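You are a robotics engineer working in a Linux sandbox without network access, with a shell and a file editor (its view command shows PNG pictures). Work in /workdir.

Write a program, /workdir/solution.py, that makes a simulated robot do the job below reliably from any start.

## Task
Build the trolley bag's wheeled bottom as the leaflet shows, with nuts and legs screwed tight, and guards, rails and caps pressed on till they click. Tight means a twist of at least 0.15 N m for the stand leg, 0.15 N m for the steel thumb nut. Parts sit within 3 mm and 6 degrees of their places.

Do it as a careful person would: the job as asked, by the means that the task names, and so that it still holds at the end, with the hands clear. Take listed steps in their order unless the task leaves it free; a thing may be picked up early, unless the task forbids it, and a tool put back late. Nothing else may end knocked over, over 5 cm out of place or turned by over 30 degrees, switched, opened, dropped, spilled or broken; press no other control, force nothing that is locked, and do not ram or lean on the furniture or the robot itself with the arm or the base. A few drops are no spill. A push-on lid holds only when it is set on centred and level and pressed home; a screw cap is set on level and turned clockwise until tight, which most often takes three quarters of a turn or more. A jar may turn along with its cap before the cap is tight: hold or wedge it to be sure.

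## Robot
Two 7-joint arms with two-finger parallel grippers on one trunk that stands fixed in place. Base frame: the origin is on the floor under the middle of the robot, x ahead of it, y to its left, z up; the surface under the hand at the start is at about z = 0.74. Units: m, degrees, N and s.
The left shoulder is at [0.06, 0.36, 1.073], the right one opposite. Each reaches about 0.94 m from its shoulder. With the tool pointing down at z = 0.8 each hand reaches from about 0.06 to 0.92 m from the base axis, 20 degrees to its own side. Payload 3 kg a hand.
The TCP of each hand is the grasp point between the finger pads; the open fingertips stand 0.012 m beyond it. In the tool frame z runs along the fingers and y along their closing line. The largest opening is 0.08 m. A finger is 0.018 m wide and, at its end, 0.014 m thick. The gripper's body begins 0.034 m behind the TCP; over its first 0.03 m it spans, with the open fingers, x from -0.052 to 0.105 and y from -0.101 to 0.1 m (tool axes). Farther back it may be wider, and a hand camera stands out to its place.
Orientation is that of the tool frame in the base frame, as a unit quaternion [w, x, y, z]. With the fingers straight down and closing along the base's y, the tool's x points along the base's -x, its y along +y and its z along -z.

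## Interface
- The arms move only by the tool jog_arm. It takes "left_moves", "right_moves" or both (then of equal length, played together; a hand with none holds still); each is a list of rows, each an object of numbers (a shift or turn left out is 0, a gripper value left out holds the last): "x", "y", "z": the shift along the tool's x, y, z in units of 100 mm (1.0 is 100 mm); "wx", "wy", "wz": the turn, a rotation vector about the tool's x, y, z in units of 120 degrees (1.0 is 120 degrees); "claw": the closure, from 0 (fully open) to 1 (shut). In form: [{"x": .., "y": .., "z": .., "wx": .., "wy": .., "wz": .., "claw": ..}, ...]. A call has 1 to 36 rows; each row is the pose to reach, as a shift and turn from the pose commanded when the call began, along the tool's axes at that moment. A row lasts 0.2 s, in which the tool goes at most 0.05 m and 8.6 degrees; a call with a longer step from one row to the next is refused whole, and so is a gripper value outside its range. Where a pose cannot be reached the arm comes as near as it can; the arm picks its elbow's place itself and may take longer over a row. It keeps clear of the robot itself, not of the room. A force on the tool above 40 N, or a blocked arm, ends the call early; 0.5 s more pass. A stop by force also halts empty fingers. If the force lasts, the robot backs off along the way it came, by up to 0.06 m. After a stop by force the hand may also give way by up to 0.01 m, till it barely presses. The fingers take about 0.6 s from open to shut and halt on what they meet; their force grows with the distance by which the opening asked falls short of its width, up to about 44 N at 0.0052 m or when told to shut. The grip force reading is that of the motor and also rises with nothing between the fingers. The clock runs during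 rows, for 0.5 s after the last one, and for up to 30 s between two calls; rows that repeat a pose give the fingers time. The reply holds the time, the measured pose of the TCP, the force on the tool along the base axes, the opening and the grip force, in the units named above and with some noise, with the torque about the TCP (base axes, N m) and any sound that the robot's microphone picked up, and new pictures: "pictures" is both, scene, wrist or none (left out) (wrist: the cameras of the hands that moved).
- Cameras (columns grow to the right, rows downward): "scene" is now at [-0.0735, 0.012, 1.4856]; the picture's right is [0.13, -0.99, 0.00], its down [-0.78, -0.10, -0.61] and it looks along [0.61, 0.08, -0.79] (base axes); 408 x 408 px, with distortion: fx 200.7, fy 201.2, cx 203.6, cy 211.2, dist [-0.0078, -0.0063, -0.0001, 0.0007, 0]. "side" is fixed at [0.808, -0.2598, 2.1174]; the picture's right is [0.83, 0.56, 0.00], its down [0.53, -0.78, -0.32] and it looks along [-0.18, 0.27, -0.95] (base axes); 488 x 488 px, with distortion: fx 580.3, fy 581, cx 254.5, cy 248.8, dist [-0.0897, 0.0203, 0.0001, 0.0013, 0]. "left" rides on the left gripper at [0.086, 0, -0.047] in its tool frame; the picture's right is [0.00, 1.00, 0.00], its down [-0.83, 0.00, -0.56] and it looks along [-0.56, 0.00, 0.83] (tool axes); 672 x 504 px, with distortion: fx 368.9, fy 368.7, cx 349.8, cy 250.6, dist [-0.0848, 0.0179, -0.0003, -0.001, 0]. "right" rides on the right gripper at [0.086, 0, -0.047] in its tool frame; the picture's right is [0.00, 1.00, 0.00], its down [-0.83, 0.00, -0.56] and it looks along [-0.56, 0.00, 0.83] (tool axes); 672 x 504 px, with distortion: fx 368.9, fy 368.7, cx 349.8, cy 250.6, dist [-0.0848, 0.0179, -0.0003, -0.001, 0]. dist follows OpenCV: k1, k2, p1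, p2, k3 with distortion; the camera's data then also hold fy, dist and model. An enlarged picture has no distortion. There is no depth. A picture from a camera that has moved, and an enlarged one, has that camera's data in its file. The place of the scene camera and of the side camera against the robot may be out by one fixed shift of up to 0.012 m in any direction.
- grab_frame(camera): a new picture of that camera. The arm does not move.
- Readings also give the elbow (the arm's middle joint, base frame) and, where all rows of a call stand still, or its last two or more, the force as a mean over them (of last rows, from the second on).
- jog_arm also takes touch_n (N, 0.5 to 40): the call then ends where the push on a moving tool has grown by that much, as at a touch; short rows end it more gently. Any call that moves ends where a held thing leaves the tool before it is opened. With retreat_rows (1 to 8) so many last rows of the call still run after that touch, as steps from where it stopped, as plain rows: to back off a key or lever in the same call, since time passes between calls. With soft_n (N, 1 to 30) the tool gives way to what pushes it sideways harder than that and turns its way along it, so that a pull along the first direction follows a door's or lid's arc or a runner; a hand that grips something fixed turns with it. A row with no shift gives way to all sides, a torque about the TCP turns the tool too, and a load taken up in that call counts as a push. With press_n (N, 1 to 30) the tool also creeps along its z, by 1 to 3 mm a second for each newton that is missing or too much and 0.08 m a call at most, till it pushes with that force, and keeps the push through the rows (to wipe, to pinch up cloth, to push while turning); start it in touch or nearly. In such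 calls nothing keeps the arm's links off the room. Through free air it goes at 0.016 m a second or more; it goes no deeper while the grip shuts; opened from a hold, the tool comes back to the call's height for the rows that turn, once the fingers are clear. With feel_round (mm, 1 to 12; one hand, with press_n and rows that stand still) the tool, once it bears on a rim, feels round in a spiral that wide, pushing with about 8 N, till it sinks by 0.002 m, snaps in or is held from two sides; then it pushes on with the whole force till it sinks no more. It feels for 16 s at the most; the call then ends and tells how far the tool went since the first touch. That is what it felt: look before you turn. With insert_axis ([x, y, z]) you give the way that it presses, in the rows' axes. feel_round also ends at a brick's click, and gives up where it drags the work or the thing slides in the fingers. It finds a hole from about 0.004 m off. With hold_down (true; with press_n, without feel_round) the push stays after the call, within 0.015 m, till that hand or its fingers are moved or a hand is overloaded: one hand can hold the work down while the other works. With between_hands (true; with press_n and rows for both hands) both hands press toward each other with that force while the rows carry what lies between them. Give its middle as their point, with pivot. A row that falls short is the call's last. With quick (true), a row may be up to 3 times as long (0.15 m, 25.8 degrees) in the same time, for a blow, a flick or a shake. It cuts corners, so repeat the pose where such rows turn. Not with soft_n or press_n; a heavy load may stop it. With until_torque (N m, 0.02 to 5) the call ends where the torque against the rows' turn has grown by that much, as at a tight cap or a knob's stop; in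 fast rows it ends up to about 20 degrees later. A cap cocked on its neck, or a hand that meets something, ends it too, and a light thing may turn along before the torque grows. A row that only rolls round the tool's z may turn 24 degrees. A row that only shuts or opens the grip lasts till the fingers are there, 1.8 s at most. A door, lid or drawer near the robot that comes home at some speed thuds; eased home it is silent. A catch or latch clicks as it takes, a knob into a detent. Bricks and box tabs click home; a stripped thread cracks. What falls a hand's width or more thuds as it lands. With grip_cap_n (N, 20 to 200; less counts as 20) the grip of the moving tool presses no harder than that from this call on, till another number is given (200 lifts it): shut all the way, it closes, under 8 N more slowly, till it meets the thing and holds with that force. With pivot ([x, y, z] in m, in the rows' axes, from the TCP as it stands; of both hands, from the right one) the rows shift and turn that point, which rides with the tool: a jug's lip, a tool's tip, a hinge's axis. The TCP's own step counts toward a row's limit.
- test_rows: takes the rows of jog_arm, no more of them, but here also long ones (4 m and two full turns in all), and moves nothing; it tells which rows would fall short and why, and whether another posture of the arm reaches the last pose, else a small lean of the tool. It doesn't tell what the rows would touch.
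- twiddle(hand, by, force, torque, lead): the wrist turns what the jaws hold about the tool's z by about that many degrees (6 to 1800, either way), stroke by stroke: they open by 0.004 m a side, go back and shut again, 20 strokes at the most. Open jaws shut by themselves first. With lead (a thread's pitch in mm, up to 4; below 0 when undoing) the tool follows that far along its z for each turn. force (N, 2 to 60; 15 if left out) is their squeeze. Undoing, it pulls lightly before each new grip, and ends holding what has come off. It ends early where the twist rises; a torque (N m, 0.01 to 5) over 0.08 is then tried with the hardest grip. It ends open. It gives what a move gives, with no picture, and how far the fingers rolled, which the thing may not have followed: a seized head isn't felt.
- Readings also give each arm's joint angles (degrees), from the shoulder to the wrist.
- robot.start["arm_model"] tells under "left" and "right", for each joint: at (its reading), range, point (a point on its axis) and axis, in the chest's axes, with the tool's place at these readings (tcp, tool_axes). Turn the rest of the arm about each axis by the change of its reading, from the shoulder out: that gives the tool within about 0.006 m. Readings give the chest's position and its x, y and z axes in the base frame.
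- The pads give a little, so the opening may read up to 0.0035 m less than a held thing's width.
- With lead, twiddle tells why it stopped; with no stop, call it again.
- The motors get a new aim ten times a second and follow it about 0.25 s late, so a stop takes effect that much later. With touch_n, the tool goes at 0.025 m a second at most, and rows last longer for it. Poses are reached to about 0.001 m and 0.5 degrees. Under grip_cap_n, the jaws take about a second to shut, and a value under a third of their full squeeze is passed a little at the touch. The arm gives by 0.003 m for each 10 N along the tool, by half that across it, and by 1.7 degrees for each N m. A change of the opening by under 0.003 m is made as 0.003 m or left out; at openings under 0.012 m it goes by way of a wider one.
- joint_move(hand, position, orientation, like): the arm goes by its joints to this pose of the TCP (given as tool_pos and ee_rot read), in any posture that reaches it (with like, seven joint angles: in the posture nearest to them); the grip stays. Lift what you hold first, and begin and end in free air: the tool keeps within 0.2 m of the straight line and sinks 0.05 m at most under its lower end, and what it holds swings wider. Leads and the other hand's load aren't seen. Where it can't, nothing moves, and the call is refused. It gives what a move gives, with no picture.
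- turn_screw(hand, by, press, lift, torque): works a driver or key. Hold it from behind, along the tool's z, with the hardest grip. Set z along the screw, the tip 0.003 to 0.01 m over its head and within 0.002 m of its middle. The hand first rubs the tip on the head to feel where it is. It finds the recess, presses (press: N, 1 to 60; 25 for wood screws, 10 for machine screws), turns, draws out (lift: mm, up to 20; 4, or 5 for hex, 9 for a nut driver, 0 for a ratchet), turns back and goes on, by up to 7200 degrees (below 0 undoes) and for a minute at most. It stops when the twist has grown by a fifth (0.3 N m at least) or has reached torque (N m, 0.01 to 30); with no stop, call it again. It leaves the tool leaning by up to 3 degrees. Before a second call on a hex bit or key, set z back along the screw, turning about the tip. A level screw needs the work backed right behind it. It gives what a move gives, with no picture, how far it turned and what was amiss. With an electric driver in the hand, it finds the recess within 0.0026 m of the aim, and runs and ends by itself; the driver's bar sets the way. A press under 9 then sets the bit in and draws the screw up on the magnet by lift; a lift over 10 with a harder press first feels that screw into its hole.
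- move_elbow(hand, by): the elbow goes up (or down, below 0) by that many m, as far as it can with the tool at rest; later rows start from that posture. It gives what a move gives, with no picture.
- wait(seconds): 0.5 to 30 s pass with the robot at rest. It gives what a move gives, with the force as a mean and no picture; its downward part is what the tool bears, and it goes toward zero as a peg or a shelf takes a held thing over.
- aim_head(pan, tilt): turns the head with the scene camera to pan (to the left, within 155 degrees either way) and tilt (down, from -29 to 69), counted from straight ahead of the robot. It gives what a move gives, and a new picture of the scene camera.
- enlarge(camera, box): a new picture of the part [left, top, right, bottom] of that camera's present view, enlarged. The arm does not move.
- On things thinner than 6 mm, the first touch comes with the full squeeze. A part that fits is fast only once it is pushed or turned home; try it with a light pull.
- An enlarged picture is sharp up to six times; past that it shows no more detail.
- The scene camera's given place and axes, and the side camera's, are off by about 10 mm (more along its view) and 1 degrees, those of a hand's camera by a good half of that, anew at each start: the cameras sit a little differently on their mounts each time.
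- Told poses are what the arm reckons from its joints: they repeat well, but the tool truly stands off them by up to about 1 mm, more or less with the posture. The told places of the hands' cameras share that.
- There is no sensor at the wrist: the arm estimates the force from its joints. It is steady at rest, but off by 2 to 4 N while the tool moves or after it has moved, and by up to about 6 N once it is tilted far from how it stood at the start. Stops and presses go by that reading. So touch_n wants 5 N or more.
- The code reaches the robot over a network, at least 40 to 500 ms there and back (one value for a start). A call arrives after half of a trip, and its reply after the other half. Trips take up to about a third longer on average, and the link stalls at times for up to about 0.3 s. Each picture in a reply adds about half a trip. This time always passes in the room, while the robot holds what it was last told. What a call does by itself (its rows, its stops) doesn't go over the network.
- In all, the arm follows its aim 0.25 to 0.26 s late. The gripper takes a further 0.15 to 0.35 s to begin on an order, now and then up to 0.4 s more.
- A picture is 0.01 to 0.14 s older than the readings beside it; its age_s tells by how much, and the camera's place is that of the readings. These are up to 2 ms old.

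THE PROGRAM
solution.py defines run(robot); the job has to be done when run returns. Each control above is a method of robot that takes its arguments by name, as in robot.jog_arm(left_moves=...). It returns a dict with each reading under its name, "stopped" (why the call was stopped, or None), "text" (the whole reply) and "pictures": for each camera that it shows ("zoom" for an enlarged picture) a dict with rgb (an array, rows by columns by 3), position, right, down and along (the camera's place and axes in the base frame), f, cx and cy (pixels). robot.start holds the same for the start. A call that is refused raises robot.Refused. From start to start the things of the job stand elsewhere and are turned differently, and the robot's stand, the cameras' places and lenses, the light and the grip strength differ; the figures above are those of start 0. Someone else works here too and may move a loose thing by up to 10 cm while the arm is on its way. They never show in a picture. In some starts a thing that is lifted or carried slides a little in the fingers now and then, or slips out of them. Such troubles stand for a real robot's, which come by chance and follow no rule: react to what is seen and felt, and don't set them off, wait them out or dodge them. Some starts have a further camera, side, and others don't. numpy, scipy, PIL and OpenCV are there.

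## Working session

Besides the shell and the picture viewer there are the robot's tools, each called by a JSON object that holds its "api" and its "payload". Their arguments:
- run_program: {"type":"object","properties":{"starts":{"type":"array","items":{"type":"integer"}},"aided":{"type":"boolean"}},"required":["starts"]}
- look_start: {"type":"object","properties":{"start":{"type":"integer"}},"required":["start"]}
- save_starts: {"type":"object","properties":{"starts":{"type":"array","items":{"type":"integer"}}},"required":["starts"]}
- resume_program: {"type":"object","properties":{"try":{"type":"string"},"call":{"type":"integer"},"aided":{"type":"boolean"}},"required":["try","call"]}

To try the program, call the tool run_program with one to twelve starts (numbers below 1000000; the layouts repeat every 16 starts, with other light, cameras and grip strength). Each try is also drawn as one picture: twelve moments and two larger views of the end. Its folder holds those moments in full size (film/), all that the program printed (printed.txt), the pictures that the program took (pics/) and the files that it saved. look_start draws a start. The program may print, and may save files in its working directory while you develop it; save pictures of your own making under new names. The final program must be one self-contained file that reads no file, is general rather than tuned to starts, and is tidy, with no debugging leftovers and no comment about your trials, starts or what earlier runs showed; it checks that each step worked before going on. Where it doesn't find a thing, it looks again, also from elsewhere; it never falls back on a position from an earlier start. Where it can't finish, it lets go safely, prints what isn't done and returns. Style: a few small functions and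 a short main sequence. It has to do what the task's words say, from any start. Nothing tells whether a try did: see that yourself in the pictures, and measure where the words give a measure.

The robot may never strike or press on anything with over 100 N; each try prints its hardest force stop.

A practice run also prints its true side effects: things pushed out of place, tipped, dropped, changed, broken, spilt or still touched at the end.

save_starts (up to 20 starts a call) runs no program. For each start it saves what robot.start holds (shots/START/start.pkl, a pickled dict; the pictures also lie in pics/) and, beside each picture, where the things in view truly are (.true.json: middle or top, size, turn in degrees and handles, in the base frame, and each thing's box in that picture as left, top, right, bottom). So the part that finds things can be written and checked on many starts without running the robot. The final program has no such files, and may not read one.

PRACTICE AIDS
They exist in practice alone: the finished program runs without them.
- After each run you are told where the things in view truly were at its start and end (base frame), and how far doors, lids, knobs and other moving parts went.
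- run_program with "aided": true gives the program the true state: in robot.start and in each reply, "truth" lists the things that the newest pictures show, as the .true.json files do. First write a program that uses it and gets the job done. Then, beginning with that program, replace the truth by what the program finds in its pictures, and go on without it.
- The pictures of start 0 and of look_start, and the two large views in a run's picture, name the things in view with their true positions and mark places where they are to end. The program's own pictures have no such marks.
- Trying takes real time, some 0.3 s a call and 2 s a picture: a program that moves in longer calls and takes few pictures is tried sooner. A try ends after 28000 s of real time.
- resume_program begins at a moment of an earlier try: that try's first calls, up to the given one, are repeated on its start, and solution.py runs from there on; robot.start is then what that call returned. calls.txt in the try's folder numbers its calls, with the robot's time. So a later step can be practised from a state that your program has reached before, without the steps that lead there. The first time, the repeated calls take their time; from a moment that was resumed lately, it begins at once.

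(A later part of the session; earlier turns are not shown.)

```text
Trying again: no cradle is to be seen.
Trying again: no cradle is to be seen.
Trying again: no cradle is to be seen.
Trying again: injected drop.
Trying again: the right arm does not get to the place.
Trying again: the nut is no longer where it was.
Trying again: the nut is no longer where it was.
Trying again: the nut is not where it was seen.
Trying again: the nut is not where it was seen.
Trying again: the nut is no longer where it was.
Trying again: injected drop.
Trying again: the rail does not go down to its place.
Trying again: injected drop.
Trying again: there is no way to bring the rail to its place.
Trying again: the rail is no longer where it was.
Trying again: the rail is no longer where it was.
Trying again: the rail is not where it was seen.
Trying again: the rail is not where it was seen.
Trying again: injected drop.
Trying again: injected drop.
Trying again: the wheel does not sit in its place.
Trying again: the wheel does not sit in its place.
Trying again: the wheel does not sit in its place.
Trying again: the wheel does not sit in its place.
Trying again: the wheel does not sit in its place.
Trying again: the wheel does not sit in its place.
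Trying again: the part does not click home.
Trying again: the part does not click home.
Trying again: the guard is no longer where it was.
Trying again: the guard is no longer where it was.
Trying again: there is no way to bring the guard to its place.
Trying again: the guard is not where it was seen.

start 8: the program ran to its end; ended at 4173 s after 2048 calls; force stops 0; side effects: none; picture: runs/025_start8/film.png
truly, at the start (base frame, m): wheel cradle middle [0.753, 0.502, 0.772], turned 136.0 degrees; trolley wheel middle [0.74, 0.282, 0.776], turned 7.0 degrees; red leg collar middle [0.509, 0.363, 0.752], turned -105.0 degrees; wheel cradle middle [0.715, 0.37, 0.772], turned -90.0 degrees; trolley wheel middle [0.65, 0.282, 0.776], turned 7.0 degrees; red leg collar middle [0.52, 0.533, 0.744], turned -147.0 degrees; kick plate middle [0.745, -0.185, 0.758], turned -90.0 degrees; teal grab handle middle [0.569, -0.185, 0.762], turned -90.0 degrees; steel thumb nut middle [0.719, -0.359, 0.746], turned -140.0 degrees; steel thumb nut middle [0.475, -0.279, 0.754], turned -117.0 degrees; steel thumb nut middle [0.651, -0.36, 0.746], turned 16.0 degrees; steel thumb nut middle [0.729, -0.296, 0.754], turned 94.0 degrees; red wheel guard middle [0.582, 0.458, 0.752], turned -90.0 degrees; red wheel guard middle [0.582, 0.37, 0.752], turned -90.0 degrees; stand leg middle [0.553, 0.307, 0.762], turned -59.0 degrees; stand leg middle [0.485, 0.292, 0.762], turned -70.0 degrees
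truly, at the end (base frame, m): wheel cradle middle [0.668, -0.034, 0.792], turned 88.0 degrees; trolley wheel middle [0.676, 0.181, 0.802], turned -2.0 degrees; red leg collar middle [0.564, 0.185, 0.772], turned -121.0 degrees; wheel cradle middle [0.677, 0.18, 0.792], turned -92.0 degrees; trolley wheel middle [0.667, -0.034, 0.802], turned -2.0 degrees; red leg collar middle [0.556, -0.031, 0.772], turned 113.0 degrees; kick plate middle [0.698, 0.072, 0.77], turned -92.0 degrees; teal grab handle middle [0.578, 0.076, 0.782], turned -92.0 degrees; steel thumb nut middle [0.627, 0.183, 0.779], turned 106.0 degrees; steel thumb nut middle [0.636, -0.093, 0.746], turned -74.0 degrees; steel thumb nut middle [0.727, 0.179, 0.779], turned -12.0 degrees; steel thumb nut middle [0.718, -0.037, 0.779], turned 109.0 degrees; red wheel guard middle [0.677, 0.18, 0.814], turned -92.0 degrees; red wheel guard middle [0.658, 0.236, 0.764], turned -92.0 degrees; stand leg middle [0.555, -0.031, 0.803], turned -16.0 degrees; stand leg middle [0.564, 0.185, 0.803], turned -132.0 degrees
Trying again: injected drop.
Trying again: the nut is not where it was seen.
Trying again: injected drop.
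Trying again: there is no way to bring the nut to its place.
Trying again: there is no way to bring the nut to its place.
Trying again: there is no way to bring the nut to its place.
Trying again: there is no way to bring the nut to its place.
Trying again: there is no way to bring the nut to its place.
Trying again: there is no way to bring the nut to its place.
Trying again: injected drop.
Trying again: the cap is not where it was seen.
Trying again: the cap is not where it was seen.
Trying again: the cap is not where it was seen.
Trying again: the cap is not where it was seen.
Trying again: the cap is not where it was seen.
Trying again: injected drop.
Trying again: injected drop.
Trying again: injected drop.
Trying again: the guard is no longer where it was.
Trying again: the guard is no longer where it was.
Trying again: the guard is not where it was seen.
Trying again: injected drop.
Trying again: the guard is no longer where it was.
Trying again: the guard is not where it was seen.

start 9: the program ran to its end; ended at 7173 s after 3028 calls; force stops 10, the hardest at 56 N; side effects: none; picture: runs/025_start9/film.png
truly, at the start (base frame, m): wheel cradle middle [0.626, 0.449, 0.772], turned 77.0 degrees; trolley wheel middle [0.59, 0.282, 0.776], turned 9.0 degrees; red leg collar middle [0.31, 0.481, 0.752], turned -145.0 degrees; wheel cradle middle [0.565, 0.37, 0.772], turned -90.0 degrees; trolley wheel middle [0.5, 0.282, 0.776], turned 9.0 degrees; red leg collar middle [0.305, 0.336, 0.75], turned -41.0 degrees; kick plate middle [0.595, -0.185, 0.758], turned -90.0 degrees; teal grab handle middle [0.419, -0.185, 0.762], turned -90.0 degrees; steel thumb nut middle [0.388, -0.366, 0.746], turned 117.0 degrees; steel thumb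 nut middle [0.556, -0.331, 0.754], turned -85.0 degrees; steel thumb nut middle [0.49, -0.364, 0.746], turned -99.0 degrees; steel thumb nut middle [0.618, -0.305, 0.754], turned 173.0 degrees; red wheel guard middle [0.432, 0.458, 0.752], turned -90.0 degrees; red wheel guard middle [0.432, 0.37, 0.752], turned -90.0 degrees; stand leg middle [0.423, 0.296, 0.762], turned 135.0 degrees; stand leg middle [0.368, 0.276, 0.762], turned -85.0 degrees
truly, at the end (base frame, m): wheel cradle middle [0.516, 0.178, 0.792], turned 91.0 degrees; trolley wheel middle [0.506, -0.098, 0.764], turned -95.0 degrees; red leg collar middle [0.406, -0.039, 0.772], turned -90.0 degrees; wheel cradle middle [0.527, 0.086, 0.792], turned -90.0 degrees; trolley wheel middle [0.517, 0.178, 0.802], turned -179.0 degrees; red leg collar middle [0.403, 0.178, 0.772], turned -116.0 degrees; kick plate middle [0.636, 0.081, 0.742], turned -90.0 degrees; teal grab handle middle [0.422, 0.07, 0.782], turned -89.0 degrees; steel thumb nut middle [0.466, 0.178, 0.779], turned -140.0 degrees; steel thumb nut middle [0.568, -0.037, 0.78], turned -165.0 degrees; steel thumb nut middle [0.566, 0.179, 0.779], turned -160.0 degrees; steel thumb nut middle [0.671, 0.07, 0.755], turned -2.0 degrees; red wheel guard middle [0.519, -0.036, 0.772], turned 91.0 degrees; red wheel guard middle [0.516, 0.178, 0.814], turned -90.0 degrees; stand leg middle [0.403, 0.178, 0.803], turned 135.0 degrees; stand leg middle [0.405, -0.038, 0.803], turned 154.0 degrees
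Trying again: injected drop.
Trying again: no cradle is to be seen.
Trying again: the cradle is not where it was seen.
Trying again: the cradle is no longer where it was.
Trying again: the cradle is no longer where it was.
Trying again: the cradle is no longer where it was.
Trying again: injected drop.
Trying again: injected drop.
Trying again: injected drop.
Trying again: no nut is to be seen.
Trying again: the nut is no longer where it was.
Trying again: no nut is to be seen.
Trying again: the nut is no longer where it was.
Trying again: the nut is no longer where it was.
Trying again: the nut is not where it was seen.
Trying again: the fingers do not get down to the part.
Trying again: injected drop.
Trying again: there is no way to bring the kick plate to its place.
Trying again: there is no way to bring the kick plate to its place.
Trying again: there is no way to bring the kick plate to its place.
Trying again: there is no way to bring the kick plate to its place.
Trying again: the part does not click home.
Trying again: the right arm does not get to the place.
Trying again: the left arm does not get to the place.
Trying again: the right arm does not get to the place.
Trying again: the right arm does not get to the place.
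Trying again: the left arm does not get to the place.
Trying again: the base has moved.
Trying again: the right arm does not get to the place.
Trying again: the right arm was stopped on its way.
Trying again: the right arm does not get to the place.
Trying again: the rail is not where it was seen.
Trying again: the fingers do not get down to the part.
Trying again: injected drop.
Trying again: the right arm does not get to the place.
Trying again: the right arm does not get to the place.
Trying again: the leg is no longer where it was.
Trying again: injected drop.
Trying again: injected drop.
Trying again: the wheel is not where it was seen.
Trying again: the wheel is not where it was seen.
Trying again: the wheel is no longer where it was.
Trying again: the wheel is no longer where it was.
Trying again: the wheel is no longer where it was.
Trying again: the part does not click home.
Trying again: there is no way to bring the guard to its place.
Trying again: there is no way to bring the guard to its place.
Trying again: the part does not click home.
Trying again: the part does not click home.
Trying again: the part does not click home.

start 13: the program ran to its end; ended at 9113 s after 5209 calls; force stops 1, the hardest at 40 N; side effects: none; picture: runs/025_start13/film.png
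truly, at the start (base frame, m): wheel cradle middle [0.715, 0.358, 0.772], turned -90.0 degrees; trolley wheel middle [0.74, 0.182, 0.776], turned 9.0 degrees; red leg collar middle [0.508, 0.318, 0.752], turned -5.0 degrees; wheel cradle middle [0.715, 0.27, 0.772], turned -90.0 degrees; trolley wheel middle [0.65, 0.182, 0.776], turned 8.0 degrees; red leg collar middle [0.478, 0.21, 0.752], turned 119.0 degrees; kick plate middle [0.745, -0.285, 0.758], turned -90.0 degrees; teal grab handle middle [0.569, -0.285, 0.762], turned -90.0 degrees; steel thumb nut middle [0.685, -0.4, 0.754], turned -113.0 degrees; steel thumb nut middle [0.757, -0.408, 0.754], turned 169.0 degrees; steel thumb nut middle [0.469, -0.367, 0.754], turned 168.0 degrees; steel thumb nut middle [0.689, -0.449, 0.746], turned -145.0 degrees; red wheel guard middle [0.582, 0.358, 0.752], turned -90.0 degrees; red wheel guard middle [0.582, 0.27, 0.752], turned -90.0 degrees; stand leg middle [0.589, 0.198, 0.762], turned -73.0 degrees; stand leg middle [0.534, 0.204, 0.762], turned 112.0 degrees
truly, at the end (base frame, m): wheel cradle middle [0.667, 0.077, 0.792], turned -90.0 degrees; trolley wheel middle [0.667, -0.14, 0.795], turned 0.0 degrees; red leg collar middle [0.554, 0.077, 0.772], turned -13.0 degrees; wheel cradle middle [0.686, 0.156, 0.775], turned -96.0 degrees; trolley wheel middle [0.667, 0.078, 0.802], turned 180.0 degrees; red leg collar middle [0.553, -0.139, 0.772], turned 1.0 degrees; kick plate middle [0.692, -0.032, 0.77], turned -90.0 degrees; teal grab handle middle [0.571, -0.032, 0.782], turned -90.0 degrees; steel thumb nut middle [0.716, -0.14, 0.779], turned -2.0 degrees; steel thumb nut middle [0.674, 0.018, 0.792], turned -125.0 degrees; steel thumb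 nut middle [0.617, 0.077, 0.779], turned 52.0 degrees; steel thumb nut middle [0.717, 0.076, 0.779], turned -178.0 degrees; red wheel guard middle [0.675, -0.141, 0.799], turned -90.0 degrees; red wheel guard middle [0.667, 0.077, 0.814], turned -90.0 degrees; stand leg middle [0.553, -0.139, 0.803], turned -137.0 degrees; stand leg middle [0.554, 0.077, 0.803], turned 157.0 degrees
Trying again: injected drop.
Trying again: no cradle is to be seen.
Trying again: the cradle is no longer where it was.
Trying again: no cradle is to be seen.
Trying again: no cradle is to be seen.
Trying again: no cradle is to be seen.
Trying again: the cradle is no longer where it was.
Trying again: injected drop.
Trying again: there is no way to bring the nut to its place.
Trying again: injected drop.
Trying again: the nut does not get tight.
Trying again: the nut does not get tight.
Trying again: the nut does not get tight.
Trying again: the nut does not get tight.
Trying again: the nut does not get tight.
Trying again: injected drop.
Trying again: the nut is no longer where it was.
Trying again: the nut is no longer where it was.
Trying again: the nut is no longer where it was.
Trying again: the nut is no longer where it was.
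Trying again: the nut is no longer where it was.
Trying again: injected drop.
Trying again: injected drop.
Trying again: injected drop.
Trying again: the leg is not where it was seen.
Trying again: the leg is not where it was seen.
Trying again: injected drop.
Trying again: the wheel does not sit in its place.
Trying again: the wheel does not sit in its place.
Trying again: the wheel is no longer where it was.
Trying again: the wheel does not sit in its place.
Trying again: the wheel does not sit in its place.
Trying again: the wheel does not sit in its place.
Trying again: the part does not click home.
Trying again: no guard is to be seen.
Trying again: no guard is to be seen.
Trying again: no guard is to be seen.
Trying again: no guard is to be seen.
Trying again: no guard is to be seen.

start 17: the program ran to its end; ended at 4073 s after 2066 calls; force stops 0; side effects: none; picture: runs/025_start17/film.png
truly, at the start (base frame, m): wheel cradle middle [0.732, 0.34, 0.772], turned -84.0 degrees; trolley wheel middle [0.74, 0.132, 0.776], turned 4.0 degrees; red leg collar middle [0.475, 0.349, 0.751], turned -12.0 degrees; wheel cradle middle [0.725, 0.23, 0.772], turned -179.0 degrees; trolley wheel middle [0.65, 0.132, 0.776], turned 4.0 degrees; red leg collar middle [0.487, 0.252, 0.752], turned 84.0 degrees; kick plate middle [0.745, -0.335, 0.758], turned -90.0 degrees; teal grab handle middle [0.564, -0.307, 0.762], turned 81.0 degrees; steel thumb nut middle [0.634, -0.475, 0.754], turned 58.0 degrees; steel thumb nut middle [0.477, -0.515, 0.746], turned -140.0 degrees; steel thumb nut middle [0.562, -0.45, 0.754], turned -70.0 degrees; steel thumb nut middle [0.507, -0.428, 0.754], turned -115.0 degrees; red wheel guard middle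 [0.55, 0.339, 0.752], turned 94.0 degrees; red wheel guard middle [0.615, 0.242, 0.752], turned -55.0 degrees; stand leg middle [0.567, 0.117, 0.762], turned -101.0 degrees; stand leg middle [0.497, 0.132, 0.774], turned 90.0 degrees
truly, at the end (base frame, m): wheel cradle middle [0.667, 0.029, 0.792], turned -91.0 degrees; trolley wheel middle [0.74, 0.13, 0.776], turned 88.0 degrees; red leg collar middle [0.55, -0.184, 0.772], turned 25.0 degrees; wheel cradle middle [0.708, 0.188, 0.799], turned -162.0 degrees; trolley wheel middle [0.667, 0.03, 0.802], turned 179.0 degrees; red leg collar middle [0.554, 0.031, 0.772], turned 64.0 degrees; kick plate middle [0.69, -0.079, 0.77], turned -91.0 degrees; teal grab handle middle [0.57, -0.077, 0.782], turned 89.0 degrees; steel thumb nut middle [0.717, 0.028, 0.779], turned 70.0 degrees; steel thumb nut middle [0.712, -0.188, 0.779], turned -55.0 degrees; steel thumb nut middle [0.612, -0.185, 0.779], turned 65.0 degrees; steel thumb nut middle [0.617, 0.03, 0.779], turned -40.0 degrees; red wheel guard middle [0.667, 0.029, 0.814], turned 89.0 degrees; red wheel guard middle [0.664, -0.185, 0.783], turned 89.0 degrees; stand leg middle [0.554, 0.032, 0.803], turned 120.0 degrees; stand leg middle [0.549, -0.184, 0.803], turned 150.0 degrees
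Trying again: injected drop.
Trying again: no cradle is to be seen.
Trying again: the cradle is not where it was seen.
Trying again: the cradle is not where it was seen.
Trying again: no cradle is to be seen.
Trying again: the cradle is not where it was seen.
Trying again: the cradle is not where it was seen.
Trying again: injected drop.
Trying again: injected drop.
Trying again: injected drop.
Trying again: injected drop.
Trying again: injected drop.
Trying again: injected drop.
Trying again: the fingers do not get down to the part.
Trying again: no wheel is to be seen.
Trying again: the wheel is no longer where it was.
Trying again: no wheel is to be seen.
Trying again: no wheel is to be seen.
Trying again: no wheel is to be seen.
Trying again: the wheel is no longer where it was.
Trying again: the left arm was stopped on its way.
Trying again: the part does not click home.
Trying again: the part does not click home.
Trying again: the part does not click home.
Trying again: the part does not click home.
Trying again: the part does not click home.

start 18: the program ran to its end; ended at 5783 s after 2411 calls; force stops 2, the hardest at 46 N; side effects: none; picture: runs/025_start18/film.png
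truly, at the start (base frame, m): wheel cradle middle [0.615, 0.408, 0.772], turned -90.0 degrees; trolley wheel middle [0.64, 0.232, 0.776], turned 8.0 degrees; red leg collar middle [0.421, 0.472, 0.744], turned -130.0 degrees; wheel cradle middle [0.615, 0.32, 0.772], turned -90.0 degrees; trolley wheel middle [0.55, 0.232, 0.776], turned 8.0 degrees; red leg collar middle [0.398, 0.373, 0.752], turned -150.0 degrees; kick plate middle [0.645, -0.235, 0.758], turned -90.0 degrees; teal grab handle middle [0.469, -0.235, 0.762], turned -90.0 degrees; steel thumb nut middle [0.377, -0.411, 0.746], turned 2.0 degrees; steel thumb nut middle [0.381, -0.275, 0.754], turned 153.0 degrees; steel thumb nut middle [0.508, -0.333, 0.754], turned 143.0 degrees; steel thumb nut middle [0.535, -0.414, 0.746], turned 50.0 degrees; red wheel guard middle [0.482, 0.408, 0.752], turned -90.0 degrees; red wheel guard middle [0.491, 0.324, 0.752], turned 115.0 degrees; stand leg middle [0.489, 0.218, 0.762], turned -42.0 degrees; stand leg middle [0.377, 0.268, 0.762], turned -136.0 degrees
truly, at the end (base frame, m): wheel cradle middle [0.54, 0.188, 0.775], turned -90.0 degrees; trolley wheel middle [0.564, -0.098, 0.795], turned -180.0 degrees; red leg collar middle [0.448, -0.097, 0.772], turned 34.0 degrees; wheel cradle middle [0.562, 0.118, 0.792], turned -91.0 degrees; trolley wheel middle [0.562, 0.117, 0.802], turned -1.0 degrees; red leg collar middle [0.449, 0.118, 0.772], turned -173.0 degrees; kick plate middle [0.628, -0.169, 0.775], turned -87.0 degrees; teal grab handle middle [0.466, 0.011, 0.782], turned -90.0 degrees; steel thumb nut middle [0.512, 0.119, 0.779], turned -64.0 degrees; steel thumb nut middle [0.512, -0.097, 0.779], turned -159.0 degrees; steel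 thumb nut middle [0.616, -0.109, 0.78], turned 164.0 degrees; steel thumb nut middle [0.612, 0.119, 0.779], turned 144.0 degrees; red wheel guard middle [0.556, -0.099, 0.799], turned 90.0 degrees; red wheel guard middle [0.562, 0.118, 0.814], turned 90.0 degrees; stand leg middle [0.482, 0.212, 0.762], turned -127.0 degrees; stand leg middle [0.449, -0.097, 0.803], turned 102.0 degrees
Trying again: injected drop.
Trying again: no cradle is to be seen.
Trying again: no cradle is to be seen.
Trying again: the cradle is no longer where it was.
Trying again: the cradle is no longer where it was.
Trying again: no cradle is to be seen.
Trying again: no cradle is to be seen.
Trying again: the fingers do not get down to the part.
Trying again: injected drop.
Trying again: the nut is not on its thread.
Trying again: the left arm does not get to the place.
Trying again: the nut is not where it was seen.
Trying again: the nut is not where it was seen.
Trying again: the right arm does not get to the place.
Trying again: the right arm does not get to the place.
Trying again: the nut is not where it was seen.
Trying again: injected drop.
Trying again: the kick plate is no longer where it was.
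Trying again: the kick plate is no longer where it was.
Trying again: the kick plate is no longer where it was.
Trying again: the kick plate is no longer where it was.
Trying again: the kick plate is no longer where it was.
Trying again: the rail has slipped in the fingers.
Trying again: injected drop.
Trying again: injected drop.
Trying again: the fingers do not get down to the part.
Trying again: the fingers do not get down to the part.
Trying again: the fingers do not get down to the part.
Trying again: the fingers do not get down to the part.
Trying again: the fingers do not get down to the part.
Trying again: injected drop.
Trying again: injected drop.
Trying again: no wheel is to be seen.
Trying again: the wheel is not where it was seen.
Trying again: the wheel is not where it was seen.
Trying again: the wheel does not sit in its place.
Trying again: the wheel does not sit in its place.
Trying again: injected drop.
Trying again: the part does not click home.
Trying again: the guard is no longer where it was.
Trying again: no guard is to be seen.
Trying again: the guard is no longer where it was.
Trying again: the guard is no longer where it was.

start 19: the program ran to its end; ended at 5619 s after 2509 calls; force stops 0; side effects: none; picture: runs/025_start19/film.png
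truly, at the start (base frame, m): wheel cradle middle [0.688, 0.45, 0.772], turned -6.0 degrees; trolley wheel middle [0.74, 0.232, 0.776], turned 2.0 degrees; red leg collar middle [0.479, 0.485, 0.744], turned 162.0 degrees; wheel cradle middle [0.805, 0.339, 0.77], turned -26.0 degrees; trolley wheel middle [0.65, 0.232, 0.776], turned 2.0 degrees; red leg collar middle [0.476, 0.349, 0.752], turned -58.0 degrees; kick plate middle [0.745, -0.235, 0.758], turned -90.0 degrees; teal grab handle middle [0.569, -0.235, 0.762], turned -90.0 degrees; steel thumb nut middle [0.476, -0.402, 0.746], turned 44.0 degrees; steel thumb nut middle [0.702, -0.346, 0.754], turned -142.0 degrees; steel thumb nut middle [0.472, -0.305, 0.754], turned -74.0 degrees; steel thumb nut middle [0.555, -0.367, 0.754], turned -39.0 degrees; red wheel guard middle [0.582, 0.408, 0.752], turned -90.0 degrees; red wheel guard middle [0.588, 0.329, 0.752], turned 92.0 degrees; stand leg middle [0.677, 0.302, 0.762], turned 52.0 degrees; stand leg middle [0.472, 0.289, 0.762], turned 87.0 degrees
truly, at the end (base frame, m): wheel cradle middle [0.676, 0.117, 0.792], turned 88.0 degrees; trolley wheel middle [0.665, -0.07, 0.788], turned -99.0 degrees; red leg collar middle [0.563, 0.12, 0.772], turned 97.0 degrees; wheel cradle middle [0.735, 0.195, 0.773], turned -100.0 degrees; trolley wheel middle [0.675, 0.117, 0.802], turned -2.0 degrees; red leg collar middle [0.623, -0.037, 0.785], turned -32.0 degrees; kick plate middle [0.696, 0.009, 0.77], turned -93.0 degrees; teal grab handle middle [0.577, 0.013, 0.782], turned -92.0 degrees; steel thumb nut middle [0.717, -0.101, 0.779], turned 64.0 degrees; steel thumb nut middle [0.625, 0.119, 0.779], turned -133.0 degrees; steel thumb nut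 middle [0.617, -0.097, 0.779], turned 16.0 degrees; steel thumb nut middle [0.725, 0.115, 0.779], turned 10.0 degrees; red wheel guard middle [0.666, -0.097, 0.792], turned -84.0 degrees; red wheel guard middle [0.676, 0.117, 0.814], turned 88.0 degrees; stand leg middle [0.562, 0.121, 0.803], turned -16.0 degrees; stand leg middle [0.554, -0.095, 0.803], turned -2.0 degrees
Trying again: injected drop.
Trying again: no cradle is to be seen.
Trying again: no cradle is to be seen.
Trying again: no cradle is to be seen.
Trying again: no cradle is to be seen.
Trying again: no cradle is to be seen.
Trying again: no cradle is to be seen.
Trying again: injected drop.
Trying again: the right arm was stopped on its way.
Trying again: injected drop.
Trying again: injected drop.
Trying again: injected drop.
Trying again: injected drop.
Trying again: no cap is to be seen.
Trying again: no cap is to be seen.
Trying again: the cap is not where it was seen.
Trying again: the cap is no longer where it was.
Trying again: the cap is no longer where it was.
Trying again: injected drop.
Trying again: the fingers do not get down to the part.
Trying again: the fingers do not get down to the part.
Trying again: the fingers do not get down to the part.
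Trying again: the fingers do not get down to the part.
Trying again: the fingers do not get down to the part.
Trying again: injected drop.
Trying again: the wheel does not sit in its place.
Trying again: the wheel does not sit in its place.
Trying again: the wheel does not sit in its place.
Trying again: the wheel does not sit in its place.
Trying again: there is no way to bring the wheel to its place.
Trying again: there is no way to bring the wheel to its place.
Trying again: the part does not click home.
Trying again: the guard is not where it was seen.
Trying again: the part does not click home.
Trying again: no guard is to be seen.
Trying again: the guard is no longer where it was.
Trying again: no guard is to be seen.

start 21: the program ran to its end; ended at 6506 s after 2912 calls; force stops 0; side effects: none; picture: runs/025_start21/film.png
truly, at the start (base frame, m): wheel cradle middle [0.731, 0.535, 0.772], turned -100.0 degrees; trolley wheel middle [0.69, 0.332, 0.776], turned 3.0 degrees; red leg collar middle [0.402, 0.514, 0.749], turned -21.0 degrees; wheel cradle middle [0.721, 0.429, 0.772], turned -93.0 degrees; trolley wheel middle [0.6, 0.332, 0.776], turned 3.0 degrees; red leg collar middle [0.407, 0.399, 0.751], turned 54.0 degrees; kick plate middle [0.695, -0.135, 0.758], turned -90.0 degrees; teal grab handle middle [0.519, -0.135, 0.762], turned -90.0 degrees; steel thumb nut middle [0.549, -0.319, 0.746], turned -107.0 degrees; steel thumb nut middle [0.588, -0.262, 0.754], turned -160.0 degrees; steel thumb nut middle [0.448, -0.211, 0.754], turned 56.0 degrees; steel thumb nut middle [0.49, -0.32, 0.746], turned 96.0 degrees; red wheel guard middle [0.532, 0.508, 0.752], turned -90.0 degrees; red wheel guard middle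 [0.532, 0.42, 0.752], turned -90.0 degrees; stand leg middle [0.609, 0.443, 0.762], turned 121.0 degrees; stand leg middle [0.43, 0.33, 0.762], turned 172.0 degrees
truly, at the end (base frame, m): wheel cradle middle [0.615, 0.013, 0.792], turned -90.0 degrees; trolley wheel middle [0.616, 0.014, 0.802], turned 180.0 degrees; red leg collar middle [0.502, 0.012, 0.772], turned -71.0 degrees; wheel cradle middle [0.614, 0.229, 0.792], turned -89.0 degrees; trolley wheel middle [0.615, 0.228, 0.802], turned -179.0 degrees; red leg collar middle [0.501, 0.227, 0.772], turned 35.0 degrees; kick plate middle [0.639, 0.121, 0.77], turned -89.0 degrees; teal grab handle middle [0.519, 0.12, 0.782], turned -90.0 degrees; steel thumb nut middle [0.663, 0.229, 0.779], turned -98.0 degrees; steel thumb nut middle [0.665, 0.013, 0.779], turned 171.0 degrees; steel thumb nut middle [0.565, 0.012, 0.779], turned 130.0 degrees; steel thumb nut middle [0.563, 0.228, 0.779], turned -134.0 degrees; red wheel guard middle [0.615, 0.013, 0.814], turned -90.0 degrees; red wheel guard middle [0.614, 0.229, 0.814], turned -89.0 degrees; stand leg middle [0.5, 0.228, 0.803], turned 14.0 degrees; stand leg middle [0.502, 0.012, 0.803], turned 59.0 degrees
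Trying again: injected drop.
Trying again: the left arm was stopped on its way.
Trying again: injected drop.
Trying again: the left arm was stopped on its way.
Trying again: the nut is no longer where it was.
Trying again: the right arm was stopped on its way.
Trying again: the nut is no longer where it was.
Trying again: the nut is no longer where it was.
Trying again: the nut is no longer where it was.
Trying again: injected drop.
Trying again: the nut does not get tight.
Trying again: the right arm was stopped on its way.
Trying again: injected drop.
Trying again: there is no way to bring the rail to its place.
Trying again: the rail is not where it was seen.
Trying again: the rail is not where it was seen.
Trying again: there is no way to bring the rail to its place.
Trying again: there is no way to bring the rail to its place.
Trying again: injected drop.
Trying again: injected drop.
Trying again: injected drop.
Trying again: injected drop.
Trying again: the right arm was stopped on its way.
Trying again: the leg has slipped in the fingers.
Trying again: injected drop.
Trying again: injected drop.

start 23: the program ran to its end; ended at 5266 s after 2277 calls; force stops 1, the hardest at 40 N; side effects: none; picture: runs/025_start23/film.png
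truly, at the start (base frame, m): wheel cradle middle [0.715, 0.508, 0.772], turned -90.0 degrees; trolley wheel middle [0.74, 0.332, 0.776], turned 7.0 degrees; red leg collar middle [0.471, 0.452, 0.752], turned 170.0 degrees; wheel cradle middle [0.715, 0.42, 0.772], turned -90.0 degrees; trolley wheel middle [0.65, 0.332, 0.776], turned 7.0 degrees; red leg collar middle [0.46, 0.584, 0.744], turned 168.0 degrees; kick plate middle [0.745, -0.135, 0.758], turned -90.0 degrees; teal grab handle middle [0.569, -0.135, 0.762], turned -90.0 degrees; steel thumb nut middle [0.482, -0.221, 0.754], turned -110.0 degrees; steel thumb nut middle [0.76, -0.289, 0.752], turned 28.0 degrees; steel thumb nut middle [0.553, -0.315, 0.746], turned 62.0 degrees; steel thumb nut middle [0.608, -0.319, 0.746], turned 158.0 degrees; red wheel guard middle [0.582, 0.508, 0.752], turned -90.0 degrees; red wheel guard middle [0.582, 0.42, 0.752], turned -90.0 degrees; stand leg middle [0.566, 0.356, 0.762], turned 0.0 degrees; stand leg middle [0.502, 0.394, 0.762], turned -9.0 degrees
truly, at the end (base frame, m): wheel cradle middle [0.686, 0.288, 0.77], turned -95.0 degrees; trolley wheel middle [0.664, 0.01, 0.795], turned -1.0 degrees; red leg collar middle [0.55, 0.013, 0.772], turned 122.0 degrees; wheel cradle middle [0.666, 0.227, 0.792], turned -91.0 degrees; trolley wheel middle [0.666, 0.227, 0.802], turned 179.0 degrees; red leg collar middle [0.553, 0.229, 0.772], turned 124.0 degrees; kick plate middle [0.69, 0.118, 0.77], turned -91.0 degrees; teal grab handle middle [0.57, 0.12, 0.782], turned -91.0 degrees; steel thumb nut middle [0.616, 0.228, 0.779], turned -49.0 degrees; steel thumb nut middle [0.613, 0.012, 0.779], turned 107.0 degrees; steel thumb nut middle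 [0.713, 0.01, 0.779], turned 105.0 degrees; steel thumb nut middle [0.716, 0.226, 0.779], turned 170.0 degrees; red wheel guard middle [0.658, 0.072, 0.776], turned 92.0 degrees; red wheel guard middle [0.666, 0.227, 0.814], turned -91.0 degrees; stand leg middle [0.55, 0.013, 0.803], turned -72.0 degrees; stand leg middle [0.553, 0.229, 0.803], turned 172.0 degrees
Trying again: injected drop.
Trying again: no cradle is to be seen.
Trying again: no cradle is to be seen.
Trying again: no cradle is to be seen.
Trying again: no cradle is to be seen.
Trying again: the cradle is not where it was seen.
Trying again: the cradle is no longer where it was.
Trying again: injected drop.
Trying again: injected drop.
Trying again: the rail is not where it was seen.
Trying again: the rail does not go down to its place.
Trying again: there is no way to bring the rail to its place.
Trying again: the rail is not where it was seen.
Trying again: the rail is not where it was seen.
Trying again: injected drop.
Trying again: the fingers do not get down to the part.
Trying again: the fingers do not get down to the part.
Trying again: the fingers do not get down to the part.
Trying again: the fingers do not get down to the part.
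Trying again: injected drop.
Trying again: the wheel does not sit in its place.
Trying again: the wheel does not sit in its place.
Trying again: the wheel does not sit in its place.
Trying again: the wheel does not sit in its place.
Trying again: the wheel does not sit in its place.
Trying again: the wheel does not sit in its place.
Trying again: injected drop.
Trying again: there is no way to bring the guard to its place.
Trying again: there is no way to bring the guard to its place.
Trying again: there is no way to bring the guard to its place.
Trying again: there is no way to bring the guard to its place.
Trying again: there is no way to bring the guard to its place.

start 26: the program ran to its end; ended at 3768 s after 1749 calls; force stops 0; side effects: none; picture: runs/025_start26/film.png
truly, at the start (base frame, m): wheel cradle middle [0.677, 0.455, 0.771], turned 82.0 degrees; trolley wheel middle [0.64, 0.232, 0.776], turned 7.0 degrees; red leg collar middle [0.393, 0.408, 0.752], turned -90.0 degrees; wheel cradle middle [0.615, 0.32, 0.772], turned -90.0 degrees; trolley wheel middle [0.55, 0.232, 0.776], turned 7.0 degrees; red leg collar middle [0.393, 0.32, 0.752], turned -90.0 degrees; kick plate middle [0.645, -0.235, 0.758], turned -90.0 degrees; teal grab handle middle [0.469, -0.235, 0.762], turned -90.0 degrees; steel thumb nut middle [0.518, -0.416, 0.746], turned -175.0 degrees; steel thumb nut middle [0.42, -0.35, 0.754], turned -87.0 degrees; steel thumb nut middle [0.382, -0.394, 0.75], turned 103.0 degrees; steel thumb nut middle [0.675, -0.391, 0.751], turned -165.0 degrees; red wheel guard middle [0.482, 0.408, 0.752], turned -90.0 degrees; red wheel guard middle [0.482, 0.32, 0.752], turned -90.0 degrees; stand leg middle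 [0.465, 0.232, 0.774], turned 90.0 degrees; stand leg middle [0.406, 0.267, 0.761], turned 52.0 degrees
truly, at the end (base frame, m): wheel cradle middle [0.57, -0.09, 0.792], turned 90.0 degrees; trolley wheel middle [0.57, -0.09, 0.802], turned -180.0 degrees; red leg collar middle [0.456, 0.127, 0.772], turned -137.0 degrees; wheel cradle middle [0.568, 0.127, 0.792], turned -90.0 degrees; trolley wheel middle [0.569, 0.126, 0.802], turned 180.0 degrees; red leg collar middle [0.458, -0.09, 0.772], turned -89.0 degrees; kick plate middle [0.594, 0.019, 0.77], turned -90.0 degrees; teal grab handle middle [0.475, 0.018, 0.782], turned -90.0 degrees; steel thumb nut middle [0.619, 0.127, 0.779], turned -81.0 degrees; steel thumb nut middle [0.519, 0.127, 0.779], turned -73.0 degrees; steel thumb nut middle [0.62, -0.089, 0.779], turned 28.0 degrees; steel thumb nut middle [0.52, -0.089, 0.779], turned -29.0 degrees; red wheel guard middle [0.57, -0.09, 0.814], turned -90.0 degrees; red wheel guard middle [0.568, 0.127, 0.814], turned -90.0 degrees; stand leg middle [0.457, -0.09, 0.803], turned 138.0 degrees; stand leg middle [0.456, 0.126, 0.803], turned -159.0 degrees
Trying again: injected drop.
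Trying again: injected drop.
Trying again: injected drop.
Trying again: injected drop.
Trying again: the rail has slipped in the fingers.
Trying again: injected drop.
Trying again: injected drop.
Trying again: injected drop.
Trying again: injected drop.
Trying again: injected drop.
```

```bash
cd /workdir; ls; ls runs | tail -30; wc -l src/*
```

```text
build.py
cal0.py
cal1.pkl
cal1.py
cal2.pkl
cal2.py
cal2b.pkl
cal3.py
cal9.pkl
cal9b.pkl
col.py
ctx.sh
data
dl.sh
e0.py
e1.py
e2.py
e20.py
e21.py
e3.py
e4.py
ed.py
exp_head.py
geo.py
lib0.py
log.txt
m.py
mont.py
obs.pkl
ortho.py
ov.py
pf.py
pfit.py
pics
rs.py
runs
shots
show.py
sl.sh
sol.py
solution.py
src
src_018
start0
t1.py
t10.py
t11.py
t12.py
t13.py
t14.py
t15.py
t16.py
t17.py
t18.py
t19.py
t2.py
t20.py
t21.py
t22.py
t23.py
t24.py
t25.py
t26.py
t27.py
t28.py
t29.py
t3.py
t30.py
t31.py
t32.py
t33.py
t34.py
t35.py
t36.py
t37.py
t38.py
t39.py
t4.py
t40.py
t41.py
t42.py
t43.py
t44.py
t45.py
t46.py
t47.py
t5.py
t6.py
t7.py
t8.py
t9.py
tw.py
v
022_start25
022_start26
022_start27
022_start30
022_start31
023_start25
024_start32
024_start33
024_start34
024_start35
024_start36
024_start37
024_start38
024_start39
024_start40
024_start41
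024_start42
024_start43
025_start0
025_start13
025_start17
025_start18
025_start19
025_start21
025_start23
025_start26
025_start4
025_start6
025_start8
025_start9
  175 src/a_geometry.py
  127 src/b_parts.py
  531 src/c_vision.py
  186 src/d_motion.py
  138 src/e_plan.py
  513 src/f_job.py
   50 src/z_dev.py
 1720 total
```

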